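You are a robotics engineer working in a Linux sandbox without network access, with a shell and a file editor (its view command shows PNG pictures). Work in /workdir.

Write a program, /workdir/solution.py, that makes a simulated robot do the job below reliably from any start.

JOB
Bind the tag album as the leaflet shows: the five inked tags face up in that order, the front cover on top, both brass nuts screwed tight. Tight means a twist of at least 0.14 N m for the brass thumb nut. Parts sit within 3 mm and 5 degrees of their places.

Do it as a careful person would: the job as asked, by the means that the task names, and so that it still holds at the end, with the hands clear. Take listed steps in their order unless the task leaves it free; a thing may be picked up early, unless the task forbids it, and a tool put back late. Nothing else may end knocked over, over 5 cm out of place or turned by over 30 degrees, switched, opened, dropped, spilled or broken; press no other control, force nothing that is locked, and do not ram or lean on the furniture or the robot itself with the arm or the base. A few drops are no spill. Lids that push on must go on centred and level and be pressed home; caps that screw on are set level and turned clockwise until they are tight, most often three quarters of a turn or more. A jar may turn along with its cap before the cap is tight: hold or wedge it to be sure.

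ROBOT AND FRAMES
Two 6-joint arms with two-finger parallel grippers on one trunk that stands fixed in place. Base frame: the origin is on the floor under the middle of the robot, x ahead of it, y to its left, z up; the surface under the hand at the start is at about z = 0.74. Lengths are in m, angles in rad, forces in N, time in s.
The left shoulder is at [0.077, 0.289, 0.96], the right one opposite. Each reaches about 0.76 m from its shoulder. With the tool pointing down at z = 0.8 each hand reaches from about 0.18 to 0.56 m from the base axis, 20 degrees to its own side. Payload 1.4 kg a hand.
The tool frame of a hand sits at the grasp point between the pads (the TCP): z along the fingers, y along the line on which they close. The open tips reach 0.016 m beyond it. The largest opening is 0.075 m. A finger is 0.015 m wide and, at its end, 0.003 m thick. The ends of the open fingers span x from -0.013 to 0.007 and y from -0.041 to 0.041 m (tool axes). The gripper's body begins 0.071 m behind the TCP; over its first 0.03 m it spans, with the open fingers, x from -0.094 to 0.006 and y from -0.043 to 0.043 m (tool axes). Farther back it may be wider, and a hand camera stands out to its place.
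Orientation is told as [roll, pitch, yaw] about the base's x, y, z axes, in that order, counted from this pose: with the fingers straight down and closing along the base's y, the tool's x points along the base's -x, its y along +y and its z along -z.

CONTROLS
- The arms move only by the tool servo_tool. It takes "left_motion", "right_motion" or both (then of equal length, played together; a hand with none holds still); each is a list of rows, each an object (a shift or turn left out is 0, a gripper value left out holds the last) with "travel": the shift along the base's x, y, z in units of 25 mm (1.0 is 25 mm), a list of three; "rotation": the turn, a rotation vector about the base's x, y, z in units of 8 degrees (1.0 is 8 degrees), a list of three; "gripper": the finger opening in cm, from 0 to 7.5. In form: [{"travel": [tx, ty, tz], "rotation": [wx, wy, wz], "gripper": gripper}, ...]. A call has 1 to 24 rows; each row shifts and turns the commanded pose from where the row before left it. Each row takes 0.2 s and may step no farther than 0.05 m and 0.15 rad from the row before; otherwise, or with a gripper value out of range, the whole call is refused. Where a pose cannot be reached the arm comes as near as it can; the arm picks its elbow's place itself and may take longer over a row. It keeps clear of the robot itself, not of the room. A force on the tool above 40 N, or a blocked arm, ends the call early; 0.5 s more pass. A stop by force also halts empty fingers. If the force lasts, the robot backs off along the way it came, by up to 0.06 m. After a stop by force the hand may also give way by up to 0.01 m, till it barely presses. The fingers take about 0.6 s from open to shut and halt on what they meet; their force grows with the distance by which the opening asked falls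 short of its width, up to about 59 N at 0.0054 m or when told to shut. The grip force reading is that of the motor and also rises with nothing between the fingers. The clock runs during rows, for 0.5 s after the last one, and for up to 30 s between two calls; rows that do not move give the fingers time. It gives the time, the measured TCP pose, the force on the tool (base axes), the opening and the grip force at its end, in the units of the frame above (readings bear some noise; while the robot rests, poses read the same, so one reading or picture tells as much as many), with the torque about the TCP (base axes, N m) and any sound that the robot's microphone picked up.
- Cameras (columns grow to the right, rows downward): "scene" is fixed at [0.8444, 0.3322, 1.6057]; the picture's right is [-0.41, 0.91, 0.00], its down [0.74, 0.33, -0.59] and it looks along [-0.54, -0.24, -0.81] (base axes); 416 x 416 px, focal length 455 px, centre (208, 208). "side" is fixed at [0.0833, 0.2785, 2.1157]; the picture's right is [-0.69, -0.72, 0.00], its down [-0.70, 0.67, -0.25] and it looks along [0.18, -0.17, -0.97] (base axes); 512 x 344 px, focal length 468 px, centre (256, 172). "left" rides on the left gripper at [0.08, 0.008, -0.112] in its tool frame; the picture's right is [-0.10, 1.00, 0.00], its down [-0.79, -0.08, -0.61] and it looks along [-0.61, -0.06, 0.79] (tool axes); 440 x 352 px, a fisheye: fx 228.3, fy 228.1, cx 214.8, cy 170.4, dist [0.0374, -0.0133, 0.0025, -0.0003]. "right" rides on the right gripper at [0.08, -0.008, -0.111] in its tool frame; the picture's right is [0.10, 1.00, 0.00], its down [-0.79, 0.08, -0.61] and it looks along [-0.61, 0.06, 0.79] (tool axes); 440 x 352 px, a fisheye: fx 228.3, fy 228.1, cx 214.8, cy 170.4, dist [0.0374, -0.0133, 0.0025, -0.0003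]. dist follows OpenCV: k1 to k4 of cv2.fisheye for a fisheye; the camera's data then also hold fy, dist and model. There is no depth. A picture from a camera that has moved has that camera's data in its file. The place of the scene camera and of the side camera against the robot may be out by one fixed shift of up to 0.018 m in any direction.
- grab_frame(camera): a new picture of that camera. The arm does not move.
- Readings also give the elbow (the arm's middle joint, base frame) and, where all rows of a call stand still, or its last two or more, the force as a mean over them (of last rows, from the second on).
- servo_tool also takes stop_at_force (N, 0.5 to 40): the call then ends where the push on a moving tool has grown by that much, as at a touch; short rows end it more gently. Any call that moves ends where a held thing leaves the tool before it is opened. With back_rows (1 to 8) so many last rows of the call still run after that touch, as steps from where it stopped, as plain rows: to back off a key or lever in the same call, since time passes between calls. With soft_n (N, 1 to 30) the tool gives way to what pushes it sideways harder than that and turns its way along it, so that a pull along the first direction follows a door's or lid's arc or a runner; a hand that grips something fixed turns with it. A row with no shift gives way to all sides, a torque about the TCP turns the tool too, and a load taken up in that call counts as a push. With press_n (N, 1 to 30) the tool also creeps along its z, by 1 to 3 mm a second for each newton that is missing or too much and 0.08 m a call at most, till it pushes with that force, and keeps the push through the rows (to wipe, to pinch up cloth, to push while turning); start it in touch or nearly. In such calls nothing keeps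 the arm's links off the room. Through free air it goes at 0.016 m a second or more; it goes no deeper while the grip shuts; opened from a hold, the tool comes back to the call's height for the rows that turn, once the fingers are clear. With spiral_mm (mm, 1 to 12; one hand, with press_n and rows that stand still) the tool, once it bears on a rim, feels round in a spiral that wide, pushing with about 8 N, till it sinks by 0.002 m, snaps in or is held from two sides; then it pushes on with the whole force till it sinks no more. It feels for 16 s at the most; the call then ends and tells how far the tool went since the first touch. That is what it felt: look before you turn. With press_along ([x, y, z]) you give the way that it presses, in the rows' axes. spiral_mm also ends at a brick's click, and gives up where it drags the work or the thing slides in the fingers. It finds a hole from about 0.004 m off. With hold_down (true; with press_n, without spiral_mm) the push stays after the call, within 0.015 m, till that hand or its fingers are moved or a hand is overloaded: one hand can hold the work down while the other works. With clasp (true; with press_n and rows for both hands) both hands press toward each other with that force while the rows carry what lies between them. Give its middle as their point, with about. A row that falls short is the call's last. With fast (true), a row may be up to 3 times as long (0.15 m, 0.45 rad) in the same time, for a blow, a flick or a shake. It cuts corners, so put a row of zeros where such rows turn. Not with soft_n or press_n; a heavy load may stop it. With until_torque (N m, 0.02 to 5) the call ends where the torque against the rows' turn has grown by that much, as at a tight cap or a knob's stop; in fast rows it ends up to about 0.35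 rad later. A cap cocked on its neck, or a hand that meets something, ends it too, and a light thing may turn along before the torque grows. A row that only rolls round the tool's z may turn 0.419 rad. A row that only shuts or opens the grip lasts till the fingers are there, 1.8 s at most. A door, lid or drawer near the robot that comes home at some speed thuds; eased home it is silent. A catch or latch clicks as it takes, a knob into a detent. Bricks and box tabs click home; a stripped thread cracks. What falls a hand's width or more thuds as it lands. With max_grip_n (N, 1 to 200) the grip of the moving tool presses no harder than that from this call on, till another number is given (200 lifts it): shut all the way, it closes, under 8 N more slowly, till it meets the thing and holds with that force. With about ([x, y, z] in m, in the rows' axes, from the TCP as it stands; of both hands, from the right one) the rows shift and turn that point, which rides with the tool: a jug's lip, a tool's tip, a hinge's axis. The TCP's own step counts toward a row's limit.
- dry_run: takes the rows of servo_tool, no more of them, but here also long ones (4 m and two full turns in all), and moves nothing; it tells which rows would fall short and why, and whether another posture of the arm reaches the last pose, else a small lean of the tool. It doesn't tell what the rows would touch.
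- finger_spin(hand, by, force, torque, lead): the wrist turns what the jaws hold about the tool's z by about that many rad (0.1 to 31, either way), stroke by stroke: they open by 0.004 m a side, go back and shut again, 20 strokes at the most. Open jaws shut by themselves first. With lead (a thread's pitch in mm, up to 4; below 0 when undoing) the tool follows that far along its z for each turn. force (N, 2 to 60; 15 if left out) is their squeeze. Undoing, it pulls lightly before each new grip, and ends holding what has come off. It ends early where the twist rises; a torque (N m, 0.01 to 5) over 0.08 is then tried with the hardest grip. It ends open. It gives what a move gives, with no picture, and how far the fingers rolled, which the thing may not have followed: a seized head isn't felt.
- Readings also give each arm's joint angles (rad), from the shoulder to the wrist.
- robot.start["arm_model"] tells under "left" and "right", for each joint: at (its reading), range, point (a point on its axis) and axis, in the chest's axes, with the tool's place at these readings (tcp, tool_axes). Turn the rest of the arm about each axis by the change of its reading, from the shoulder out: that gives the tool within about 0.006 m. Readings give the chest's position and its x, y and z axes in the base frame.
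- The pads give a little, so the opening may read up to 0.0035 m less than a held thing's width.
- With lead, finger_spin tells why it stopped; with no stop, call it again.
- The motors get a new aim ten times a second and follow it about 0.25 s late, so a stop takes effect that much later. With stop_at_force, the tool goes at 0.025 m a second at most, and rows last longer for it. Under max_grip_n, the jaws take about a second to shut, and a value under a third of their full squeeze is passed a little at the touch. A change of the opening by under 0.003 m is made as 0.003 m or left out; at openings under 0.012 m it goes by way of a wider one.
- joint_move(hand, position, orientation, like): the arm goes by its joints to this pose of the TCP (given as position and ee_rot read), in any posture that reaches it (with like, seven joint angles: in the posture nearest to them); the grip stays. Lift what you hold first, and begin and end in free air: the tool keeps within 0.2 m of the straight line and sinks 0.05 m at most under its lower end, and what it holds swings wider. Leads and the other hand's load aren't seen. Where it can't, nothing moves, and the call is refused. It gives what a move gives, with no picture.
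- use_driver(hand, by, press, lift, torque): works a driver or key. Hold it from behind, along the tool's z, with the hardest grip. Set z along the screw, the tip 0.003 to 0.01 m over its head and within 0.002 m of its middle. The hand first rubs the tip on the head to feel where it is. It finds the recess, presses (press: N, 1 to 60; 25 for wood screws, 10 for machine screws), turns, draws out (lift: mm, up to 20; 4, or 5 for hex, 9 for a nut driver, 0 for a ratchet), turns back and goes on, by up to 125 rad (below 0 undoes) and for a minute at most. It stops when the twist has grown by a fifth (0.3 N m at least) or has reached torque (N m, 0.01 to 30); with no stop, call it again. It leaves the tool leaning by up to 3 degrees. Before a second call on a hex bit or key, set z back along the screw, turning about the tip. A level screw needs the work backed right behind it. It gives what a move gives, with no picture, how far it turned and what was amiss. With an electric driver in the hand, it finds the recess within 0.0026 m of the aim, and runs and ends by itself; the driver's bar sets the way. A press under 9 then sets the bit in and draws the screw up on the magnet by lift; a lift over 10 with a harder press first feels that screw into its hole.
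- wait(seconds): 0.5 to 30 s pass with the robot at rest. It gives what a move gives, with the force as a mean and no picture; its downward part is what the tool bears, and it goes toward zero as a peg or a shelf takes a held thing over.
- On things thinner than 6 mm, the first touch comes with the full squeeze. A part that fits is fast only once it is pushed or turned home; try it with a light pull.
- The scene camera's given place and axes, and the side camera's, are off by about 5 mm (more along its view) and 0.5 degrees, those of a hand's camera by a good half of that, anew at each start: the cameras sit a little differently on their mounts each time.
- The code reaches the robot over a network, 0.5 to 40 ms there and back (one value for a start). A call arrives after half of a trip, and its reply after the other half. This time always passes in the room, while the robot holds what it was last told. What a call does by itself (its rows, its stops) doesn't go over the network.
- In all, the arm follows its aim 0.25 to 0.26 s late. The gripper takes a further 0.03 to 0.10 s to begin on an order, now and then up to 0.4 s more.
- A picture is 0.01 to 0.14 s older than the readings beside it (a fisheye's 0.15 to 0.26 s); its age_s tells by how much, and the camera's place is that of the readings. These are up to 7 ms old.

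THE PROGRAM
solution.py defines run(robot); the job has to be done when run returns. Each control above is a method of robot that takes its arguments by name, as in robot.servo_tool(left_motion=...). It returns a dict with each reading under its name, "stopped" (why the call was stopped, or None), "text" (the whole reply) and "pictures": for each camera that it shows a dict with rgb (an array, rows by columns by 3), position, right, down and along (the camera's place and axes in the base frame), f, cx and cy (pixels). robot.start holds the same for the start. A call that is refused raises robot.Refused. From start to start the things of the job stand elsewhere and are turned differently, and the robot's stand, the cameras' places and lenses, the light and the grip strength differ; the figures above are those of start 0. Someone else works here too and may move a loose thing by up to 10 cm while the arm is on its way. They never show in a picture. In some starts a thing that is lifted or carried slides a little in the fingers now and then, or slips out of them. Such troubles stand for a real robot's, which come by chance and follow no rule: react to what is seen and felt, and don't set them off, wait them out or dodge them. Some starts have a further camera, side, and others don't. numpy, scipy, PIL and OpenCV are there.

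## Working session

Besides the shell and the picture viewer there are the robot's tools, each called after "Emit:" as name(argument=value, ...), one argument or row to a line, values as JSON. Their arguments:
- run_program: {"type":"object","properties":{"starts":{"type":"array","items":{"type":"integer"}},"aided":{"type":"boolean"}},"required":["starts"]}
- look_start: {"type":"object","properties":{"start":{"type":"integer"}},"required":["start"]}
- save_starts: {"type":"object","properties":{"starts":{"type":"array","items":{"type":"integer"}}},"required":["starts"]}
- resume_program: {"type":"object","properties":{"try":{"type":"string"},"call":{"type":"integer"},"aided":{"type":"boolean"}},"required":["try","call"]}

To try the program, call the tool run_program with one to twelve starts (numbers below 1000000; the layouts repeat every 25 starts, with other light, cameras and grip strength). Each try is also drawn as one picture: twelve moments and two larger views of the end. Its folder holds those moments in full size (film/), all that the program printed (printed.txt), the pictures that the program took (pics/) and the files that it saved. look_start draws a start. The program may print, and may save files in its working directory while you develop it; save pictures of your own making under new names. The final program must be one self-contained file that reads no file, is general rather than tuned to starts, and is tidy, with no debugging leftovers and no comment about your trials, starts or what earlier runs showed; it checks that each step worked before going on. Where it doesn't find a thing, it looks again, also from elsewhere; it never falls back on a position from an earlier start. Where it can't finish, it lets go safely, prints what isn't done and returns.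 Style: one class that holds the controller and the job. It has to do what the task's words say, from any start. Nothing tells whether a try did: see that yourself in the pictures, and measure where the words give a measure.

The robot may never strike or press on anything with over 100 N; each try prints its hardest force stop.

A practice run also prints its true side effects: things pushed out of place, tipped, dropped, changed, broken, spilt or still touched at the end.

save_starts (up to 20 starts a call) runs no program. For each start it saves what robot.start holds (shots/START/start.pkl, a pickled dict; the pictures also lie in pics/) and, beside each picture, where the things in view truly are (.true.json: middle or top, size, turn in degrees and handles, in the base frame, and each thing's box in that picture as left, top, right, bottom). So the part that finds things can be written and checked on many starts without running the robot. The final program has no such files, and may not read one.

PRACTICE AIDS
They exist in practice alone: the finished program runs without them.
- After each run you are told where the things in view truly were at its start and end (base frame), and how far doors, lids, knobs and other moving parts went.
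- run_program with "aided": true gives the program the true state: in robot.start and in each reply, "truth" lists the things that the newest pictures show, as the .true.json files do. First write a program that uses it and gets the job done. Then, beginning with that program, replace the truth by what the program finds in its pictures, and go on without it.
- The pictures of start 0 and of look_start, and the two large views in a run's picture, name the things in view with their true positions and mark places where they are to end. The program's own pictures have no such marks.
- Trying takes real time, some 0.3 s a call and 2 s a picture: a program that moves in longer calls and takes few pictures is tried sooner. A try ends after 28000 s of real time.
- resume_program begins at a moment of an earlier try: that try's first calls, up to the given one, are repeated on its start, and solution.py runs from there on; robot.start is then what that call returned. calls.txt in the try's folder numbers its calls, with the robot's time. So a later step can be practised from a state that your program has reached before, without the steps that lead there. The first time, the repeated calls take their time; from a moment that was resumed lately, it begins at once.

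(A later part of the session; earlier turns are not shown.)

Emit:
run_program(
  starts=[12,8,10,13,14,15],
  aided=true,
)

```text
start 12: the program ran to its end; ended at 1305 s after 933 calls; force stops 0; side effects: none; picture: runs/047_start12/film.png
truly, at the start (base frame, m): album back middle [0.46, -0.042, 0.755], turned 89.0 degrees; blue album tag middle [0.342, 0.168, 0.757], turned -86.0 degrees; green album tag middle [0.479, 0.177, 0.757], turned -86.0 degrees; yellow album tag middle [0.347, 0.082, 0.757], turned -86.0 degrees; orange album tag middle [0.336, 0.253, 0.757], turned -86.0 degrees; pink album tag middle [0.35, -0.239, 0.757], turned -89.0 degrees; album front cover middle [0.351, -0.325, 0.758], turned -89.0 degrees; brass thumb nut middle [0.473, -0.26, 0.754], turned 125.0 degrees; brass thumb nut middle [0.467, -0.3, 0.754], turned 167.0 degrees; album cover board middle [0.413, -0.324, 0.748], turned -89.0 degrees; album tag board middle [0.403, 0.172, 0.748], turned -86.0 degrees; album leaflet middle [0.689, -0.032, 0.873], turned -89.0 degrees
truly, at the end (base frame, m): album back middle [0.364, -0.034, 0.755], turned -89.0 degrees; blue album tag middle [0.363, -0.034, 0.747], turned -88.0 degrees; green album tag middle [0.363, -0.034, 0.749], turned -88.0 degrees; yellow album tag middle [0.363, -0.034, 0.752], turned -88.0 degrees; orange album tag middle [0.363, -0.034, 0.754], turned -88.0 degrees; pink album tag middle [0.364, -0.034, 0.756], turned -89.0 degrees; album front cover middle [0.363, -0.034, 0.76], turned -89.0 degrees; brass thumb nut middle [0.399, 0.002, 0.751], turned -147.0 degrees; brass thumb nut middle [0.329, -0.017, 0.774], turned -143.0 degrees; album cover board middle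 [0.413, -0.324, 0.748], turned -89.0 degrees; album tag board middle [0.403, 0.172, 0.748], turned -86.0 degrees
Mishap: the left arm stopped early (stopped in row 7 (left hand): the held thing left the tool; the commanded pose is now the measured one).
Mishap: the fingers missed the blue tag.
Mishap: dropped first nut.
Mishap: dropped first nut.
Mishap: dropped second nut.
Mishap: the right arm stopped early (stopped in row 1 (right hand): the held thing left the tool; the commanded pose is now the measured one).
Mishap: the fingers missed the fallen nut.
Mishap: the fallen nut is not where it was.
Mishap: the fallen nut is not where it was.
Mishap: the fallen nut is not where it was.
Mishap: the fallen nut is not where it was.
Mishap: the fallen nut is not where it was.
Mishap: the fallen nut is not where it was.
Mishap: the fallen nut is not where it was.
Mishap: the fallen nut is not where it was.
Mishap: the fallen nut is not where it was.
Mishap: the fallen nut is not where it was.
Mishap: the fingers missed the fallen nut.
Mishap: the fallen nut is not where it was.
Not done: first nut, second nut.
calls 934 pictures 388 cpu 65

start 8: the program ran to its end; ended at 862 s after 646 calls; force stops 0; side effects: none; picture: runs/047_start8/film.png
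truly, at the start (base frame, m): album back middle [0.411, 0.06, 0.755], turned 80.0 degrees; blue album tag middle [0.345, 0.259, 0.757], turned -86.0 degrees; green album tag middle [0.483, 0.268, 0.757], turned -86.0 degrees; yellow album tag middle [0.35, 0.174, 0.757], turned -86.0 degrees; orange album tag middle [0.339, 0.345, 0.757], turned -86.0 degrees; pink album tag middle [0.372, -0.163, 0.757], turned -89.0 degrees; album front cover middle [0.374, -0.249, 0.758], turned -89.0 degrees; brass thumb nut middle [0.485, -0.167, 0.754], turned 91.0 degrees; brass thumb nut middle [0.491, -0.218, 0.754], turned 152.0 degrees; album tag board middle [0.407, 0.263, 0.748], turned -86.0 degrees; album cover board middle [0.436, -0.248, 0.748], turned -89.0 degrees
truly, at the end (base frame, m): album back middle [0.369, -0.034, 0.755], turned -90.0 degrees; blue album tag middle [0.369, -0.035, 0.747], turned -90.0 degrees; green album tag middle [0.369, -0.034, 0.749], turned -91.0 degrees; yellow album tag middle [0.369, -0.034, 0.752], turned -91.0 degrees; orange album tag middle [0.369, -0.034, 0.754], turned -91.0 degrees; pink album tag middle [0.37, -0.034, 0.756], turned -90.0 degrees; album front cover middle [0.369, -0.034, 0.76], turned -90.0 degrees; brass thumb nut middle [0.399, -0.016, 0.774], turned 4.0 degrees; brass thumb nut middle [0.335, -0.016, 0.774], turned 12.0 degrees; album tag board middle [0.407, 0.263, 0.748], turned -86.0 degrees; album cover board middle [0.436, -0.248, 0.748], turned -89.0 degrees
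Mishap: dropped first nut.
Mishap: dropped first nut.
Mishap: dropped second nut.
Mishap: dropped second nut.
Not done: first nut, second nut.
calls 647 pictures 269 cpu 41

start 10: the program ran to its end; ended at 1290 s after 956 calls; force stops 0; side effects: none; picture: runs/047_start10/film.png
truly, at the start (base frame, m): album back middle [0.338, 0.039, 0.755], turned 64.0 degrees; blue album tag middle [0.35, 0.258, 0.757], turned -86.0 degrees; green album tag middle [0.487, 0.269, 0.757], turned -86.0 degrees; yellow album tag middle [0.356, 0.172, 0.757], turned -86.0 degrees; orange album tag middle [0.343, 0.344, 0.757], turned -86.0 degrees; pink album tag middle [0.358, -0.155, 0.757], turned -87.0 degrees; album front cover middle [0.363, -0.241, 0.758], turned -87.0 degrees; brass thumb nut middle [0.485, -0.159, 0.754], turned -46.0 degrees; brass thumb nut middle [0.474, -0.225, 0.754], turned 93.0 degrees; album tag board middle [0.411, 0.263, 0.748], turned -86.0 degrees; album cover board middle [0.425, -0.238, 0.748], turned -87.0 degrees; album leaflet middle [0.689, 0.007, 0.873], turned -93.0 degrees
truly, at the end (base frame, m): album back middle [0.4, -0.011, 0.755], turned -84.0 degrees; blue album tag middle [0.4, -0.011, 0.747], turned -84.0 degrees; green album tag middle [0.4, -0.011, 0.749], turned -84.0 degrees; yellow album tag middle [0.4, -0.011, 0.752], turned -84.0 degrees; orange album tag middle [0.4, -0.011, 0.754], turned -84.0 degrees; pink album tag middle [0.4, -0.011, 0.756], turned -84.0 degrees; album front cover middle [0.4, -0.011, 0.76], turned -84.0 degrees; brass thumb nut middle [0.364, 0.003, 0.774], turned 83.0 degrees; brass thumb nut middle [0.384, 0.002, 0.772], turned -169.0 degrees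; album cover board middle [0.425, -0.238, 0.748], turned -87.0 degrees; album tag board middle [0.411, 0.263, 0.748], turned -86.0 degrees
Mishap: dropped first nut.
Mishap: the first nut is not where it was.
Mishap: dropped first nut.
Mishap: dropped second nut.
Mishap: the hand does not come to rest at the fallen nut.
Mishap: dropped second nut.
Mishap: the fallen nut is not where it was.
Mishap: the fallen nut is not where it was.
Mishap: the fallen nut is no longer where it was.
Mishap: the fallen nut is not where it was.
Mishap: the fallen nut is no longer where it was.
Mishap: the fallen nut is not where it was.
Mishap: the fallen nut is not where it was.
Mishap: the fallen nut is not where it was.
Mishap: the fallen nut is no longer where it was.
Mishap: the fallen nut is not where it was.
Mishap: the fallen nut is not where it was.
Mishap: the fallen nut is not where it was.
Not done: first nut, second nut.
calls 957 pictures 415 cpu 85

start 13: the program ran to its end; ended at 997 s after 727 calls; force stops 0; side effects: none; picture: runs/047_start13/film.png
truly, at the start (base frame, m): album back middle [0.465, -0.056, 0.755], turned 58.0 degrees; blue album tag middle [0.401, 0.201, 0.757], turned -107.0 degrees; green album tag middle [0.533, 0.161, 0.757], turned -107.0 degrees; yellow album tag middle [0.376, 0.118, 0.757], turned -107.0 degrees; orange album tag middle [0.426, 0.283, 0.757], turned -107.0 degrees; pink album tag middle [0.439, -0.218, 0.757], turned -100.0 degrees; album front cover middle [0.423, -0.303, 0.758], turned -100.0 degrees; brass thumb nut middle [0.562, -0.264, 0.754], turned 156.0 degrees; brass thumb nut middle [0.535, -0.313, 0.754], turned 80.0 degrees; album cover board middle [0.484, -0.314, 0.748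], turned -100.0 degrees; album tag board middle [0.46, 0.183, 0.748], turned -107.0 degrees
truly, at the end (base frame, m): album back middle [0.362, -0.033, 0.755], turned -86.0 degrees; blue album tag middle [0.362, -0.033, 0.747], turned -86.0 degrees; green album tag middle [0.362, -0.033, 0.749], turned -86.0 degrees; yellow album tag middle [0.362, -0.033, 0.752], turned -86.0 degrees; orange album tag middle [0.362, -0.033, 0.754], turned -86.0 degrees; pink album tag middle [0.362, -0.033, 0.756], turned -86.0 degrees; album front cover middle [0.362, -0.033, 0.76], turned -86.0 degrees; brass thumb nut middle [0.327, -0.017, 0.774], turned -77.0 degrees; brass thumb nut middle [0.391, -0.013, 0.774], turned -138.0 degrees; album cover board middle [0.484, -0.314, 0.748], turned -100.0 degrees; album tag board middle [0.46, 0.183, 0.748], turned -107.0 degrees
Mishap: dropped first nut.
Mishap: dropped first nut.
Mishap: dropped second nut.
Mishap: dropped second nut.
Not done: first nut, second nut.
calls 728 pictures 303 cpu 46

start 14: the program ran to its end; ended at 843 s after 634 calls; force stops 0; side effects: none; picture: runs/047_start14/film.png
truly, at the start (base frame, m): album back middle [0.526, 0.09, 0.755], turned 90.0 degrees; blue album tag middle [0.477, 0.358, 0.757], turned -85.0 degrees; green album tag middle [0.614, 0.371, 0.757], turned -85.0 degrees; yellow album tag middle [0.485, 0.273, 0.757], turned -85.0 degrees; orange album tag middle [0.468, 0.444, 0.757], turned -85.0 degrees; pink album tag middle [0.461, -0.098, 0.757], turned -91.0 degrees; album front cover middle [0.459, -0.184, 0.758], turned -91.0 degrees; brass thumb nut middle [0.572, -0.106, 0.754], turned 89.0 degrees; brass thumb nut middle [0.571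, -0.176, 0.754], turned 89.0 degrees; album cover board middle [0.521, -0.185, 0.748], turned -91.0 degrees; album tag board middle [0.538, 0.364, 0.748], turned -85.0 degrees
truly, at the end (base frame, m): album back middle [0.391, 0.034, 0.755], turned -87.0 degrees; blue album tag middle [0.391, 0.034, 0.747], turned -87.0 degrees; green album tag middle [0.391, 0.035, 0.749], turned -87.0 degrees; yellow album tag middle [0.391, 0.035, 0.752], turned -87.0 degrees; orange album tag middle [0.391, 0.035, 0.754], turned -87.0 degrees; pink album tag middle [0.391, 0.034, 0.756], turned -87.0 degrees; album front cover middle [0.391, 0.034, 0.76], turned -87.0 degrees; brass thumb nut middle [0.356, 0.051, 0.774], turned -154.0 degrees; brass thumb nut middle [0.419, 0.054, 0.774], turned -175.0 degrees; album tag board middle [0.538, 0.364, 0.748], turned -85.0 degrees; album cover board middle [0.521, -0.185, 0.748], turned -91.0 degrees
Mishap: dropped first nut.
Mishap: dropped first nut.
Mishap: dropped second nut.
Mishap: dropped second nut.
Not done: first nut, second nut.
calls 635 pictures 267 cpu 39

start 15: the program ran to its end; ended at 1349 s after 1001 calls; force stops 0; side effects: none; picture: runs/047_start15/film.png
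truly, at the start (base frame, m): album back middle [0.412, 0.006, 0.755], turned -146.0 degrees; blue album tag middle [0.425, 0.248, 0.757], turned -88.0 degrees; green album tag middle [0.563, 0.254, 0.757], turned -88.0 degrees; yellow album tag middle [0.429, 0.162, 0.757], turned -88.0 degrees; orange album tag middle [0.422, 0.334, 0.757], turned -88.0 degrees; pink album tag middle [0.378, -0.193, 0.757], turned -80.0 degrees; album front cover middle [0.394, -0.277, 0.758], turned -80.0 degrees; brass thumb nut middle [0.474, -0.197, 0.754], turned 134.0 degrees; brass thumb nut middle [0.502, -0.247, 0.754], turned 100.0 degrees; album tag board middle [0.487, 0.251, 0.748], turned -88.0 degrees; album cover board middle [0.455, -0.266, 0.748], turned -80.0 degrees
truly, at the end (base frame, m): album back middle [0.376, -0.015, 0.755], turned -86.0 degrees; blue album tag middle [0.376, -0.016, 0.747], turned -86.0 degrees; green album tag middle [0.375, -0.016, 0.749], turned -86.0 degrees; yellow album tag middle [0.375, -0.016, 0.752], turned -86.0 degrees; orange album tag middle [0.375, -0.016, 0.754], turned -86.0 degrees; pink album tag middle [0.375, -0.016, 0.756], turned -86.0 degrees; album front cover middle [0.376, -0.016, 0.76], turned -86.0 degrees; brass thumb nut middle [0.404, 0.005, 0.774], turned -107.0 degrees; brass thumb nut middle [0.34, 0.0, 0.774], turned -71.0 degrees; album cover board middle [0.455, -0.266, 0.748], turned -80.0 degrees; album tag board middle [0.487, 0.251, 0.748], turned -88.0 degrees
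Mishap: the left arm stopped early (stopped in row 8 (left hand): the held thing left the tool; the commanded pose is now the measured one).
Mishap: dropped first nut.
Mishap: dropped first nut.
Mishap: the hand does not come to rest at the fallen nut.
Mishap: the hand does not come to rest at the first nut.
Mishap: the hand does not come to rest at the first nut.
Mishap: dropped second nut.
Mishap: the right arm stopped early (stopped in row 7 (right hand): the held thing left the tool; the commanded pose is now the measured one).
Mishap: dropped second nut.
Not done: first nut, second nut.
calls 1002 pictures 414 cpu 58
```

```bash
cd /workdir && ls && wc -l src/*.py && cat mk.py && cat ed.py
```

```text
a10.py
a11.py
a12.py
a13.py
a2.py
a3.py
a4.py
a5.py
a6.py
a7.py
a8.py
a9.py
built.py
c1.pkl
c1.py
c10.pkl
c10.py
c2.py
c3.pkl
c3.py
c4.py
c5.py
c6.py
c7.py
c9.py
cam.py
col.pkl
col2.pkl
cv1.py
cv2v.py
d1.py
d2.py
d3.py
d3a.err
d3b.err
d4.py
devh.py
devlog.py
dv.py
e1.py
ed.py
ev.py
exp10.py
exp11.py
exp12.py
exp13.py
exp14.py
exp15.py
exp16.py
exp17.py
exp18.py
exp19.py
exp2.py
exp20.py
exp21.py
exp22.py
exp23.py
exp24.py
exp3.py
exp4.py
exp5.py
exp6.py
exp7.py
exp8.py
exp9.py
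f1.py
f2.py
f3.py
final_v1.py
full.py
g1.py
g2.py
g3.py
g4.py
j1.py
j2.py
k1.py
k2.py
kin.py
l1.py
l2.py
l3.py
l4.pkl
l4.py
l5.py
layouts.pkl
lf.py
m1.py
m2.py
m3.py
mk.py
mont.py
n1.py
n2.pkl
n2.py
n3.py
n4.py
n5.py
n5_c.pkl
n5_o.pkl
nut1.pkl
nut2.pkl
o1.py
p1.py
pics
plot.py
pz.py
q1.py
q2.py
r1.pkl
r2.pkl
r9.py
runs
s1.py
s2.py
s3.py
shots
solution.py
src
src_v1
src_v10
src_v2
src_v3
src_v4
src_v5
src_v6
src_v7
src_v8
src_v9
start0
t1.py
t2.py
t3.py
t4.py
t5.py
t6.py
tr.py
tr2.py
u1.py
u2.py
v
vm.py
vw.py
w1.pkl
w1.py
w2.py
w3.pkl
w3.py
w4.py
w5.py
w6.py
w7.py
w8.py
  236 src/00_head.py
  213 src/10_move.py
  346 src/20_see.py
  205 src/30_find.py
  638 src/40_job.py
 1638 total
"""mk.py exp.py [run call]: builds solution.py for a practice run, optionally with the state at a grab_frame call embedded; mk.py final: the tidy program"""
import sys,glob,pickle,zlib,base64,numpy as np
from dv import *
src=''.join(open(f).read() for f in sorted(glob.glob('src/*.py')))
if sys.argv[1]=='final':
    open('solution.py','w').write(''.join(l for l in src.splitlines(True) if not l.rstrip().endswith('#D'))+'\ndef run(robot):\n    AlbumBinder(robot).run()\n'); sys.exit()
src+=open('devlog.py').read()
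if len(sys.argv)>2:
    L=pickle.load(open(glob.glob(f'runs/{sys.argv[2]}/log.pkl')[0],'rb')); i=int(sys.argv[3]); m=dict(L[i][3]); m.pop('edges')
    st=dict(L[0][2]); st['pictures']={k:{a:b for a,b in p.items() if a!='rgb'} for k,p in st['pictures'].items()}
    reading=[r for n,k,r,_ in L[:i+1] if 'left_position' in r][-1]; reading={k:v for k,v in reading.items() if k!='pictures'}
    src+='BLOB=%r\n'%base64.b64encode(zlib.compress(pickle.dumps((st,m,reading))))
open('solution.py','w').write(src+open(sys.argv[1]).read())
def sub(f,a,b):
    f=__import__('glob').glob(f'src/{f}*.py')[0]; s=open(f).read(); assert s.count(a)==1,(f,a,s.count(a)); open(f,'w').write(s.replace(a,b))
```

```bash
cd /workdir && cat src/00_head.py src/10_move.py
```

```text
"""Binds the tag album: five tags and the front cover onto the posts, then both nuts.

The arms' readings are too rough for the posts, so the hand's camera guides every
approach.  Parts are found by colour and shape; a Kalman filter then fits their outlines
to the edges in each picture and so tracks the parts and the error of the arm's joints.
One arm works at a time while the other waits aside.

Poses are 4x4 matrices.  A part's frame sits in the middle of its top face, x along
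its length towards the tags' eyelet, y towards the edge with the holes.
"""
from contextlib import suppress
from itertools import product
from types import SimpleNamespace

import cv2
import numpy as np
from scipy.linalg import null_space
from scipy.ndimage import gaussian_filter1d, maximum_filter1d
from scipy.optimize import least_squares
from scipy.spatial.transform import Rotation

SIDES = {"left": 1, "right": -1}
ARM, BACK, COVER = "arm", "album back", "front cover"
TAGS = ("blue tag", "green tag", "yellow tag", "orange tag", "pink tag")  # in the leaflet's order
LEAVES = TAGS + (COVER,)
NUTS = ("first nut", "second nut")
FALLEN = "fallen nut"  # a loose nut that may lie anyhow; its frame sits in the middle of its head
BOARDS = {"left": "left board", "right": "right board"}

TABLE = 0.74
SLAT = 0.008  # the leaves wait on slats of this height
POSTS = np.array([[-0.034, 0.018], [0.030, 0.018]])
POST_HEIGHT = 0.025
CHAMFER = 0.0008
NUT_HEIGHT = 0.011  # from its foot to the upper rim of its head
NUT_WAIST = np.array([0, 0, 0.0035])  # the middle of its head is this far under its top
NUT_SOCKET = 0.0037  # a nut slides this far onto its post before the thread takes
PITCH = 0.0008
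LEAF_GRIP = 18  # newtons
LEANS = (0.35, 0.45, 0.25, 0.55, 0.15, 0.05)  # how the hand may lean forward at a leaf, the best first
STROKE = 1.6  # the wrist turns a nut from this roll to its opposite
STROKE_LEAN = 0.15  # brings the wrist nearly over the nut
TIPPING = (0.6, -0.7)  # going from one lean to the other, the hand tips a nut over by nearly a quarter turn

TIP = np.array([0.005, 0.0, 0.015])  # middle of the fingertips in the tool frame
PAD = np.array([0.002, 0.0, 0.011])  # where the pads hold a round thing best
END = np.array([0.004, 0.0, 0.0125])  # where they hold one that lies low
FINGERS = np.array([(x, side * y, 0.016 - up) for up in np.arange(9) * 0.006 for side in (-1, 1)
                    for x in (0.007, 0.002 - 1.2 * up) for y in (0.012, 0.017, 0.02 + up / 3)])  # when open for a nut
JOINTS = [0, 1, 3, 4, 5, 6]  # the readings that belong to real joints
FRICTION = np.array([0.008, 0.032, 0.018, 0.022, 0.018, 0.015])  # first guess of how far each joint trails
SCATTER = np.array([0.002, 0.003, 0.003, 0.003, 0.002, 0.002])  # how well a joint can be stopped
STIFFNESS = np.array([80.0, 80.0, 80.0, 10.0, 10.0, 10.0])  # N m a radian
ARM_DOUBT = np.array([0.015, 0.025, 0.035, 0.04, 0.04, 0.04])  # how far a joint may be from its reading
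BENT_ELBOW = 0.5
FRONT = 0.26  # the tool keeps ahead of this x
LEDGE = (0.153, 0.842, 0.042)  # x and z of the front edge of the robot's stand, and the room the camera needs from it

SURVEY = ((0.42, 0.33), (0.53, 0.36), (0.55, 0.22), (0.42, 0.18), (0.53, 0.05), (0.40, 0.02))  # spots on a hand's side
CELL = 0.002
GRID = np.stack(np.meshgrid(np.arange(0.16, 0.74, CELL), np.arange(-0.6, 0.6, CELL)), -1)
FINE_CELL = 0.0007
WINDOW = np.stack(np.meshgrid(*[np.arange(-34, 35) * FINE_CELL] * 2), -1)  # round a fallen nut

WOOD = np.array([168.0, 128.0, 82.0])  # the table's usual colour; pictures are scaled so that it turns mid-grey
MURK = 50  # in a shadow darker than this an edge may not show
# Mean and spread of the logarithms of red to green, blue to green and green, counted from the table's colour.
COLOURS = {"wood": ((0, 0, 0), (0.04, 0.06, 0.22)),
           "grey": ((-0.25, 0.4, -0.1), (0.04, 0.06, 0.3)),
           "brown": ((0.05, 0.2, -0.7), (0.06, 0.08, 0.3)),
           "brass": ((0.01, -0.38, -0.1), (0.06, 0.14, 0.3)),
           "blue": ((-0.45, 1.0, -0.5), (0.12, 0.2, 0.4)),
           "green": ((-0.75, -0.5, -0.1), (0.16, 0.2, 0.35)),
           "yellow": ((-0.07, -0.9, 0.1), (0.07, 0.35, 0.35)),
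           "orange": ((0.4, -0.7, -0.4), (0.13, 0.28, 0.35)),
           "pink": ((0.42, 0.65, -0.4), (0.17, 0.13, 0.4))}


def turn(vector):
    return cv2.Rodrigues(np.asarray(vector, float))[0]


def pose(place=(0, 0, 0), axes=None):
    result = np.eye(4)
    result[:3, 3] = place
    if axes is not None:
        result[:3, :3] = axes
    return result


def flat(x, y, z=0.0, yaw=0.0):
    return pose((x, y, z), turn((0, 0, yaw)))


def inv(a):
    return pose(-a[:3, :3].T @ a[:3, 3], a[:3, :3].T)


def apply(a, points):
    return np.asarray(points) @ a[:3, :3].T + a[:3, 3]


def rotvec(axes):
    return Rotation.from_matrix(axes).as_rotvec()


def gap(a, b):
    """Shift and turn, in the base's axes, that take pose a to pose b."""
    return np.r_[b[:3, 3] - a[:3, 3], rotvec(b[:3, :3] @ a[:3, :3].T)]


def shifted(a, step):
    return pose(a[:3, 3] + step[:3], turn(step[3:]) @ a[:3, :3])


def raised(a, height):
    return pose(a[:3, 3] + [0, 0, height], a[:3, :3])


def yaw_of(a):
    return np.arctan2(-a[0, 1], a[1, 1])


def wrap(angle):
    return (angle + np.pi) % (2 * np.pi) - np.pi


def tool_axes(yaw=0.0, lean=0.0):
    """Fingers down, leaning forward by lean, with the whole hand turned by yaw."""
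    return turn((0, 0, yaw)) @ turn((0, -lean, 0)) @ np.diag([-1.0, 1.0, -1.0])


def grip_pose(point, yaw, lean, spot=PAD):
    """Tool pose with a spot of the hand at the point."""
    axes = tool_axes(yaw, lean)
    return pose(point - axes @ spot, axes)


def tolerances(frame, *sizes):
    """Weights for misses along and about the axes of a frame."""
    return np.kron(np.eye(2), frame[:3, :3].T) / np.array(sizes)[:, None]


def rectangle(length, width, cut=0.0):
    x, y = length / 2, width / 2
    corners = [(x, cut - y), (x, y - cut), (x - cut, y), (-x, y), (-x, -y), (x - cut, -y)]
    return np.array(corners if cut else corners[:2] + corners[3:5])


def circle(radius):
    return radius * np.array([(np.cos(a), np.sin(a)) for a in np.arange(24) * np.pi / 12])


def cylinder(radius, low, high):
    return np.array([(x, y, z) for x, y in circle(radius) for z in (low, high)])


def edge_marks(outline, drop, corner=0.0, pitch=0.006):
    """Short stretches of an outline to look for: x, y, outward normal, length, side and depth of the lower edge."""
    marks = []
    for side, (a, b) in enumerate(zip(outline, np.roll(outline, -1, 0))):
        size = np.linalg.norm(b - a)
        along, span = (b - a) / size, size - 2 * corner
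        count = max(1, round(span / pitch))
        marks += [[*(a + along * (corner + span * (i + 0.5) / count)), along[1], -along[0], span / count, side, drop]
                  for i in range(count)]
    return np.array(marks)


def make_shapes():
    """What each part looks like.

    level is the height of its top where it waits.  mixes of red, green and blue fall across its edge from the inside
    out.  It counts as found with a likeness of colour and outline, and a support of its marks by edges, above these.
    slide is how it may shift in the fingers.
    """
    def shape(outline, thickness, level, colour, mixes, marks, likeness=0.5, support=0.64,
              slide=(0.01, 0.002, 0.005, 0.08, 0.15, 0.05)):
        return SimpleNamespace(outline=outline, width=np.ptp(outline[:, 1]), thickness=thickness, level=TABLE + level,
                               colour=colour, mixes=np.array(mixes, np.float32), marks=marks, likeness=likeness,
                               support=support, slide=np.array(slide))

    tag, plate, board = rectangle(0.108, 0.054, 0.008), rectangle(0.114, 0.058), rectangle(0.26, 0.26)
    emblem_marks = edge_marks(rectangle(0.0306, 0.0306)[::-1] - [0, 0.01], -0.0006, 0.003)
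    emblem_marks[:, 5] += 4
    rim = circle(0.0095)
    rim_marks = edge_marks(rim, 0.0074)
    rim_marks[:, 5] //= 3
    inks = ([(-1.3, 0, 0.65)], [(-0.7, 1.2, -0.5)], [(0, 1, -0.65), (0.25, 0.6, -0.85)],
            [(1.3, -1, 0), (0.9, -0.2, -0.7)], [(0.8, -1.2, 0.4)])
    shapes = {name: shape(tag, 0.0024, 0.0104 + SLAT, name.split()[0], ink, edge_marks(tag, 0, 0.002))
              for name, ink in zip(TAGS, inks)}
    shapes[COVER] = shape(plate, 0.0048, 0.0128 + SLAT, "brown", [(-0.4, -0.5, 0), (1, 0, -1)],
                          np.vstack([edge_marks(plate, 0.0048, 0.004), emblem_marks]), likeness=0.33)
    shapes[BACK] = shape(plate, 0.0058, 0.0058, "brown", [(-0.6, -0.3, 0)], edge_marks(plate, 0.0058, 0.004))
    for name in BOARDS.values():
        shapes[name] = shape(board, 0.008, 0.008, "grey", [(-1.3, 0, 0.65)], edge_marks(board, 0.008, 0.005, 0.0125),
                             likeness=0.33, support=0.55)
    for name in NUTS:
        shapes[name] = shape(rim, 0.0074, 0.008 + NUT_HEIGHT, "brass", [(0.2, 0.35, -0.65)], rim_marks,
                             likeness=0.6, support=0.8, slide=(0, 0.001, 0.005, 0, 0, 0))
    shapes[FALLEN] = shape(rim, 0.0037, 0.015, "brass", [], [], likeness=0.3)
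    return shapes


SHAPES = make_shapes()
SLOTS = {name: slice(6 * i, 6 * i + 6) for i, name in enumerate((ARM, *SHAPES))}
NUT_BODY = cylinder(0.0095, -0.0037, 0.0037), cylinder(0.0058, -0.0073, 0)  # head and foot
# How a fallen nut may rest on the floor under it: on its foot, on its head, or on its rim facing any way.
NUT_RESTS = [pose((0, 0, 0.0073)), pose((0, 0, 0.0045), turn((np.pi, 0, 0))),
             *(pose((0, 0, 0.0095), turn(np.append(way, 0))) for way in circle(np.pi / 2))]


class AlbumBinder:
    def __init__(self, robot):
        self.robot = robot
        self.reading = robot.start
        self.arms = {hand: self.make_arm(hand) for hand in SIDES}
        self.arm = self.arms["right"]  # the arm at work
        self.places = {}  # pose of each tracked part: in the world, or on its carrier
        self.carriers = {}  # the arm for the part that it holds, the album's back for what is on the posts
        self.hints = {}  # where the parts that are not tracked were last seen
        self.spread = np.zeros((6 * len(SLOTS),) * 2)  # joint covariance of the arm's error and the places
        self.doubt(ARM, ARM_DOUBT)
        self.dice = np.random.default_rng(0)
        self.origin = None  # how the part in the fingers was taken
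        self.handled = set()  # loose parts that the fingers have been at; they may lie anyhow
        self.mishaps = 0  # how many there have been in the present step
        self.misjudged = 0.0  # how much higher over the posts the held part seems than it is
        self.stack = []  # leaves on the posts
        self.rest_scores = 0  # how well each of NUT_RESTS has matched the fallen nut so far
        self.turned = {}  # for each nut on a post, how far it has been turned
        self.twists = {nut: [] for nut in NUTS}  # the torques read on the way
        self.felt = {nut: 0 for nut in NUTS}  # in how many grips it has been felt tight
        self.press = 14.0  # how hard the hand bears down on a nut, so that the album does not turn with it

    # ------------------------------------------------------------------ arms

    def make_arm(self, hand):
        model = self.robot.start["arm_model"][hand]
        chest = pose(self.reading["chest position"], turn(rotvec(np.transpose(self.reading["chest axes"]))))
        axes = np.array(model["axis"])[JOINTS]
        tool = self.read_pose(hand)
        return SimpleNamespace(
            hand=hand, zero=np.array(model["at"])[JOINTS], limits=np.array(model["range"])[JOINTS],
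            points=apply(chest, model["point"])[JOINTS],
            axes=axes / np.linalg.norm(axes, axis=1)[:, None] @ chest[:3, :3].T,
            rest=chest @ pose(model["tcp"], turn(rotvec(np.transpose(model["tool_axes"])))),
            mount=inv(tool) @ self.camera_pose(self.robot.start["pictures"][hand]),
            angles=np.array(self.reading[hand + "_joint angles"])[JOINTS],
            offset=np.zeros(6),  # true joint angles less the read ones
            usual_offset=np.zeros(6),  # the same at the end of the last step that went well
            lag=np.array([-FRICTION, FRICTION]),  # command less reading after a move down, and after one up
            command=tool, known=(None, None), woods=[])

    def read(self, quantity):
        return self.reading[f"{self.arm.hand}_{quantity}"]

    def read_pose(self, hand):
        axes = Rotation.from_euler("xyz", self.reading[hand + "_ee_rot"]).as_matrix() @ tool_axes()
        return pose(self.reading[hand + "_position"], axes)

    def forward(self, angles):
        """Tool pose at these joint angles, and its Jacobian in the base's axes."""
        arm, chain, axes, points = self.arm, np.eye(4), [], []
        if not np.array_equal(angles, arm.known[0]):
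            for axis, point, angle in zip(arm.axes, arm.points, angles - arm.zero):
                axes.append(chain[:3, :3] @ axis)
                points.append(apply(chain, point))
                spin = turn(axis * angle)
                chain = chain @ pose(point - spin @ point, spin)
            tool = chain @ arm.rest
            arm.known = angles.copy(), (tool, np.vstack([np.cross(axes, tool[:3, 3] - points).T, np.transpose(axes)]))
        return arm.known[1]

    def tool(self, angles=None):
        """Where the tool truly is at the present or the given readings, as far as the pictures have shown."""
        return self.forward((self.arm.angles if angles is None else angles) + self.arm.offset)[0].copy()

    def jacobian(self):
        return self.forward(self.arm.angles + self.arm.offset)[1]

    def heading(self, point):
        x, y = point[:2] - self.arm.points[0, :2]
        return np.arctan2(y, x)

    def distance(self, hand, point):
        return np.linalg.norm(point[:2] - self.arms[hand].points[0, :2])

    def nearest(self, point):
        return min(SIDES, key=lambda hand: self.distance(hand, point))

    def leeway(self, angles):
        """How far these readings are from a joint's end, a straight elbow and the robot's body; 1 is ample."""
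        tool, limits = self.forward(angles)[0], self.arm.limits
        camera = (tool @ self.arm.mount)[[0, 2], 3]
        body = min(tool[0, 3] - FRONT, np.linalg.norm(np.maximum(camera - LEDGE[:2], 0)) - LEDGE[2])
        joints = min((angles - limits[:, 0]).min(), (limits[:, 1] - angles).min())
        return min((joints - 0.05) / 0.06, (angles[2] - BENT_ELBOW) / 0.15, body / 0.008)

    def solve(self, goal, near=None):
        """Joint readings at which the tool truly is at the goal, or None where that is out of easy reach."""
        arm, heading = self.arm, self.heading(goal[:3, 3])
        sense = np.sign(arm.axes[0, 2])
        usual = np.array([sense * heading, 0.5, 1.4, 1.1, 1.57, -sense * wrap(yaw_of(goal) - heading)])
        angles = usual if near is None else near
        for _ in range(30):
            tool, jacobian = self.forward(angles + arm.offset)
            miss = gap(tool, goal)
            if np.abs(miss).max() < 1e-6:
                return angles if self.leeway(angles) > 0 else None
            step = np.linalg.solve(jacobian.T @ jacobian + 1e-6 * np.eye(6), jacobian.T @ miss)
            angles = angles + step / max(1, np.abs(step).max() / 0.3)
        return None

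    def reaches(self, *goals):
        """Whether the arm gets to these poses from above, with some room to correct."""
        solutions = (self.solve(raised(goal, height)) for goal in goals for height in (0, 0.06))
        return all(angles is not None and self.leeway(angles) > 1 for angles in solutions)

    def note(self, reply):
        """Takes in new readings; after a move the joints, and a part in the fingers, are known less well."""
        self.reading = reply
        angles = np.array(self.read("joint angles"))[JOINTS]
        moved, self.arm.angles = np.abs(angles - self.arm.angles), angles
        self.doubt(ARM, min(moved.max(), 0.004) + 0.02 * moved + 0.005 * moved.max(), keep=True)
        if self.held():
            self.doubt(self.held(), min(moved.max(), 0.2) * SHAPES[self.held()].slide, keep=True)

    def send(self, commands, grip=None, **options):
        """Plays commanded poses as rows, cutting up any step that is too long for one."""
        arm, rows = self.arm, []
        moving = commands[0] is not arm.command
        for command in commands:
            step = gap(arm.command, command)
            count = 1 + int(max(np.linalg.norm(step[:3]) / 0.048, np.linalg.norm(step[3:]) / 0.145))
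            rows += [{"travel": (step[:3] / count / 0.025).tolist(),
                      "rotation": (step[3:] / count / np.radians(8)).tolist()}] * count
            arm.command = command
        if grip is not None:
            rows[0] = dict(rows[0], gripper=100 * grip)
        for first in range(0, len(rows), 24):
            self.note(self.robot.servo_tool(**{arm.hand + "_motion": rows[first:first + 24]}, **options))
            if self.reading["stopped"] or moving and "out of reach" in self.reading["text"]:
                arm.command = self.read_pose(arm.hand)
                if self.held() and "left the tool" in self.reading["text"]:
                    self.forget(self.held())
                raise RuntimeError(f"the {arm.hand} arm stopped early ({self.reading['stopped'] or 'out of reach'})")

    def follow(self, path, grip=None, press=0.0):
        """Takes the joints through these readings, leading each by its friction.

        They come to rest at the end, or with press keep bearing down by about that many newtons.
        """
        arm = self.arm
        steps = np.diff([arm.angles, *path], axis=0)
        slack = arm.lag.mean(0)
        aims = path + np.where(np.abs(steps) > 1e-6, np.where(steps > 0, arm.lag[1], arm.lag[0]), slack)
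        if press:
            aims = aims - [press * self.forward(angles)[1][2] / STIFFNESS for angles in path]
        aims = [*aims, aims[-1], aims[-1]] + ([] if press else [path[-1] + slack])
        self.send([self.forward(aim)[0] for aim in aims], grip)
        run = steps[-4:].sum(0)
        rate = 0.4 * np.clip(np.abs(run) / 0.008, 0, 1) * (run * steps[-1] > 0) * (not press)
        arm.lag[(run > 0).astype(int), range(6)] += rate * np.clip(path[-1] - arm.angles, -0.02, 0.02)
        lead = np.clip((arm.lag[1] - arm.lag[0]) / 2, 0.3 * FRICTION, 2 * FRICTION)
        arm.lag = np.clip(arm.lag.mean(0), -0.06, 0.06) + [-lead, lead]

    def shares(self, end, pace):
        """Shares of the way to these readings, one a row, that slow down towards its end."""
        length = np.abs(end - self.arm.angles).max()
        return np.sin(np.linspace(0, np.pi / 2, 3 + int(1.5 * length / pace))[1:])

    def drive(self, end, pace, press=0.0):
        self.follow(self.arm.angles + np.outer(self.shares(end, pace), end - self.arm.angles), press=press)

    def swing(self, height, pace, press=0.0):
        """Raises or lowers the tool by the shoulder alone; the other joints stick, and so keep their aim."""
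        self.drive(self.arm.angles + np.eye(6)[1] * height / self.jacobian()[2, 1], pace, press)

    def move(self, goal, pace=0.12, grip=None, press=0.0):
        """Takes the pads along a straight line to a pose."""
        start, end = self.arm.angles, self.solve(goal)
        if end is None:
            raise RuntimeError(f"a pose is out of the {self.arm.hand} arm's reach")
        first, last, path = apply(self.tool(), PAD), apply(goal, PAD), []
        for share in self.shares(end, pace):
            angles = start + share * (end - start)
            axes = self.tool(angles)[:3, :3]
            straight = self.solve(pose(first + share * (last - first) - axes @ PAD, axes), angles)
            path.append(angles if straight is None else straight)
        self.follow(np.array(path), grip, press)

    def rise(self, height):
        """Lifts the tool: straight up where it can, else by the shoulder."""
        goal = raised(self.tool(), height)
        if self.solve(goal) is None:
            self.swing(height, 0.05)
        else:
            self.move(goal, 0.05)

    def get_clear(self):
        """Lifts the fingertips above everything on the table."""
        height = TABLE + 0.07 - apply(self.tool(), TIP)[2]
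        if height > 0.01:
            self.rise(height)

    def nudge(self, goal, weights):
        """Corrects a small miss with the joints that promise the best result: each one used adds some scatter."""
        effect, miss = weights @ self.jacobian(), weights @ gap(self.tool(), goal)
        options = []
        for used in np.array(list(product((0, 1), repeat=6)))[1:]:
            columns = effect * used
            step = np.linalg.solve(columns.T @ columns + np.eye(6) / 0.1 ** 2, columns.T @ miss)
            options.append((np.sum((columns @ step - miss) ** 2) + np.sum((columns * SCATTER) ** 2), step))
        self.drive(self.arm.angles + min(options, key=lambda option: option[0])[1], 0.02)

    def set_grip(self, opening, force=200):
        self.send([self.arm.command] * 3, opening, max_grip_n=force)
        return self.read("width")

    def let_go(self, opening):
        """Stops bearing down, and only then opens the fingers."""
        self.follow(np.array([self.arm.angles]))
        self.set_grip(opening)

    def restart_command(self):
        """In free air, makes the commanded pose a known one again: it drifts, and is lost when a call ends early."""
        here = self.read_pose(self.arm.hand)
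        orientation = Rotation.from_matrix(here[:3, :3] @ tool_axes().T).as_euler("xyz")
        with suppress(self.robot.Refused):
            self.note(self.robot.joint_move(hand=self.arm.hand, position=here[:3, 3].tolist(),
                                            orientation=orientation.tolist(), like=list(self.read("joint angles"))))
            self.arm.command = here
            self.arm.lag -= self.arm.lag.mean(0)

    def park(self):
        """Draws the arm in before its shoulder: clear of the other arm's work, and of walls beside the table."""
        side = SIDES[self.arm.hand]
        self.get_clear()
        self.move(pose((0.3, 0.33 * side, 0.93), tool_axes(0.2 * side, 0.1)))

    def use(self, hand):
        """Hands the work to an arm, which then has to find the parts for itself."""
        if hand != self.arm.hand:
            self.park()
            self.forget_all()
            self.arm = self.arms[hand]
```

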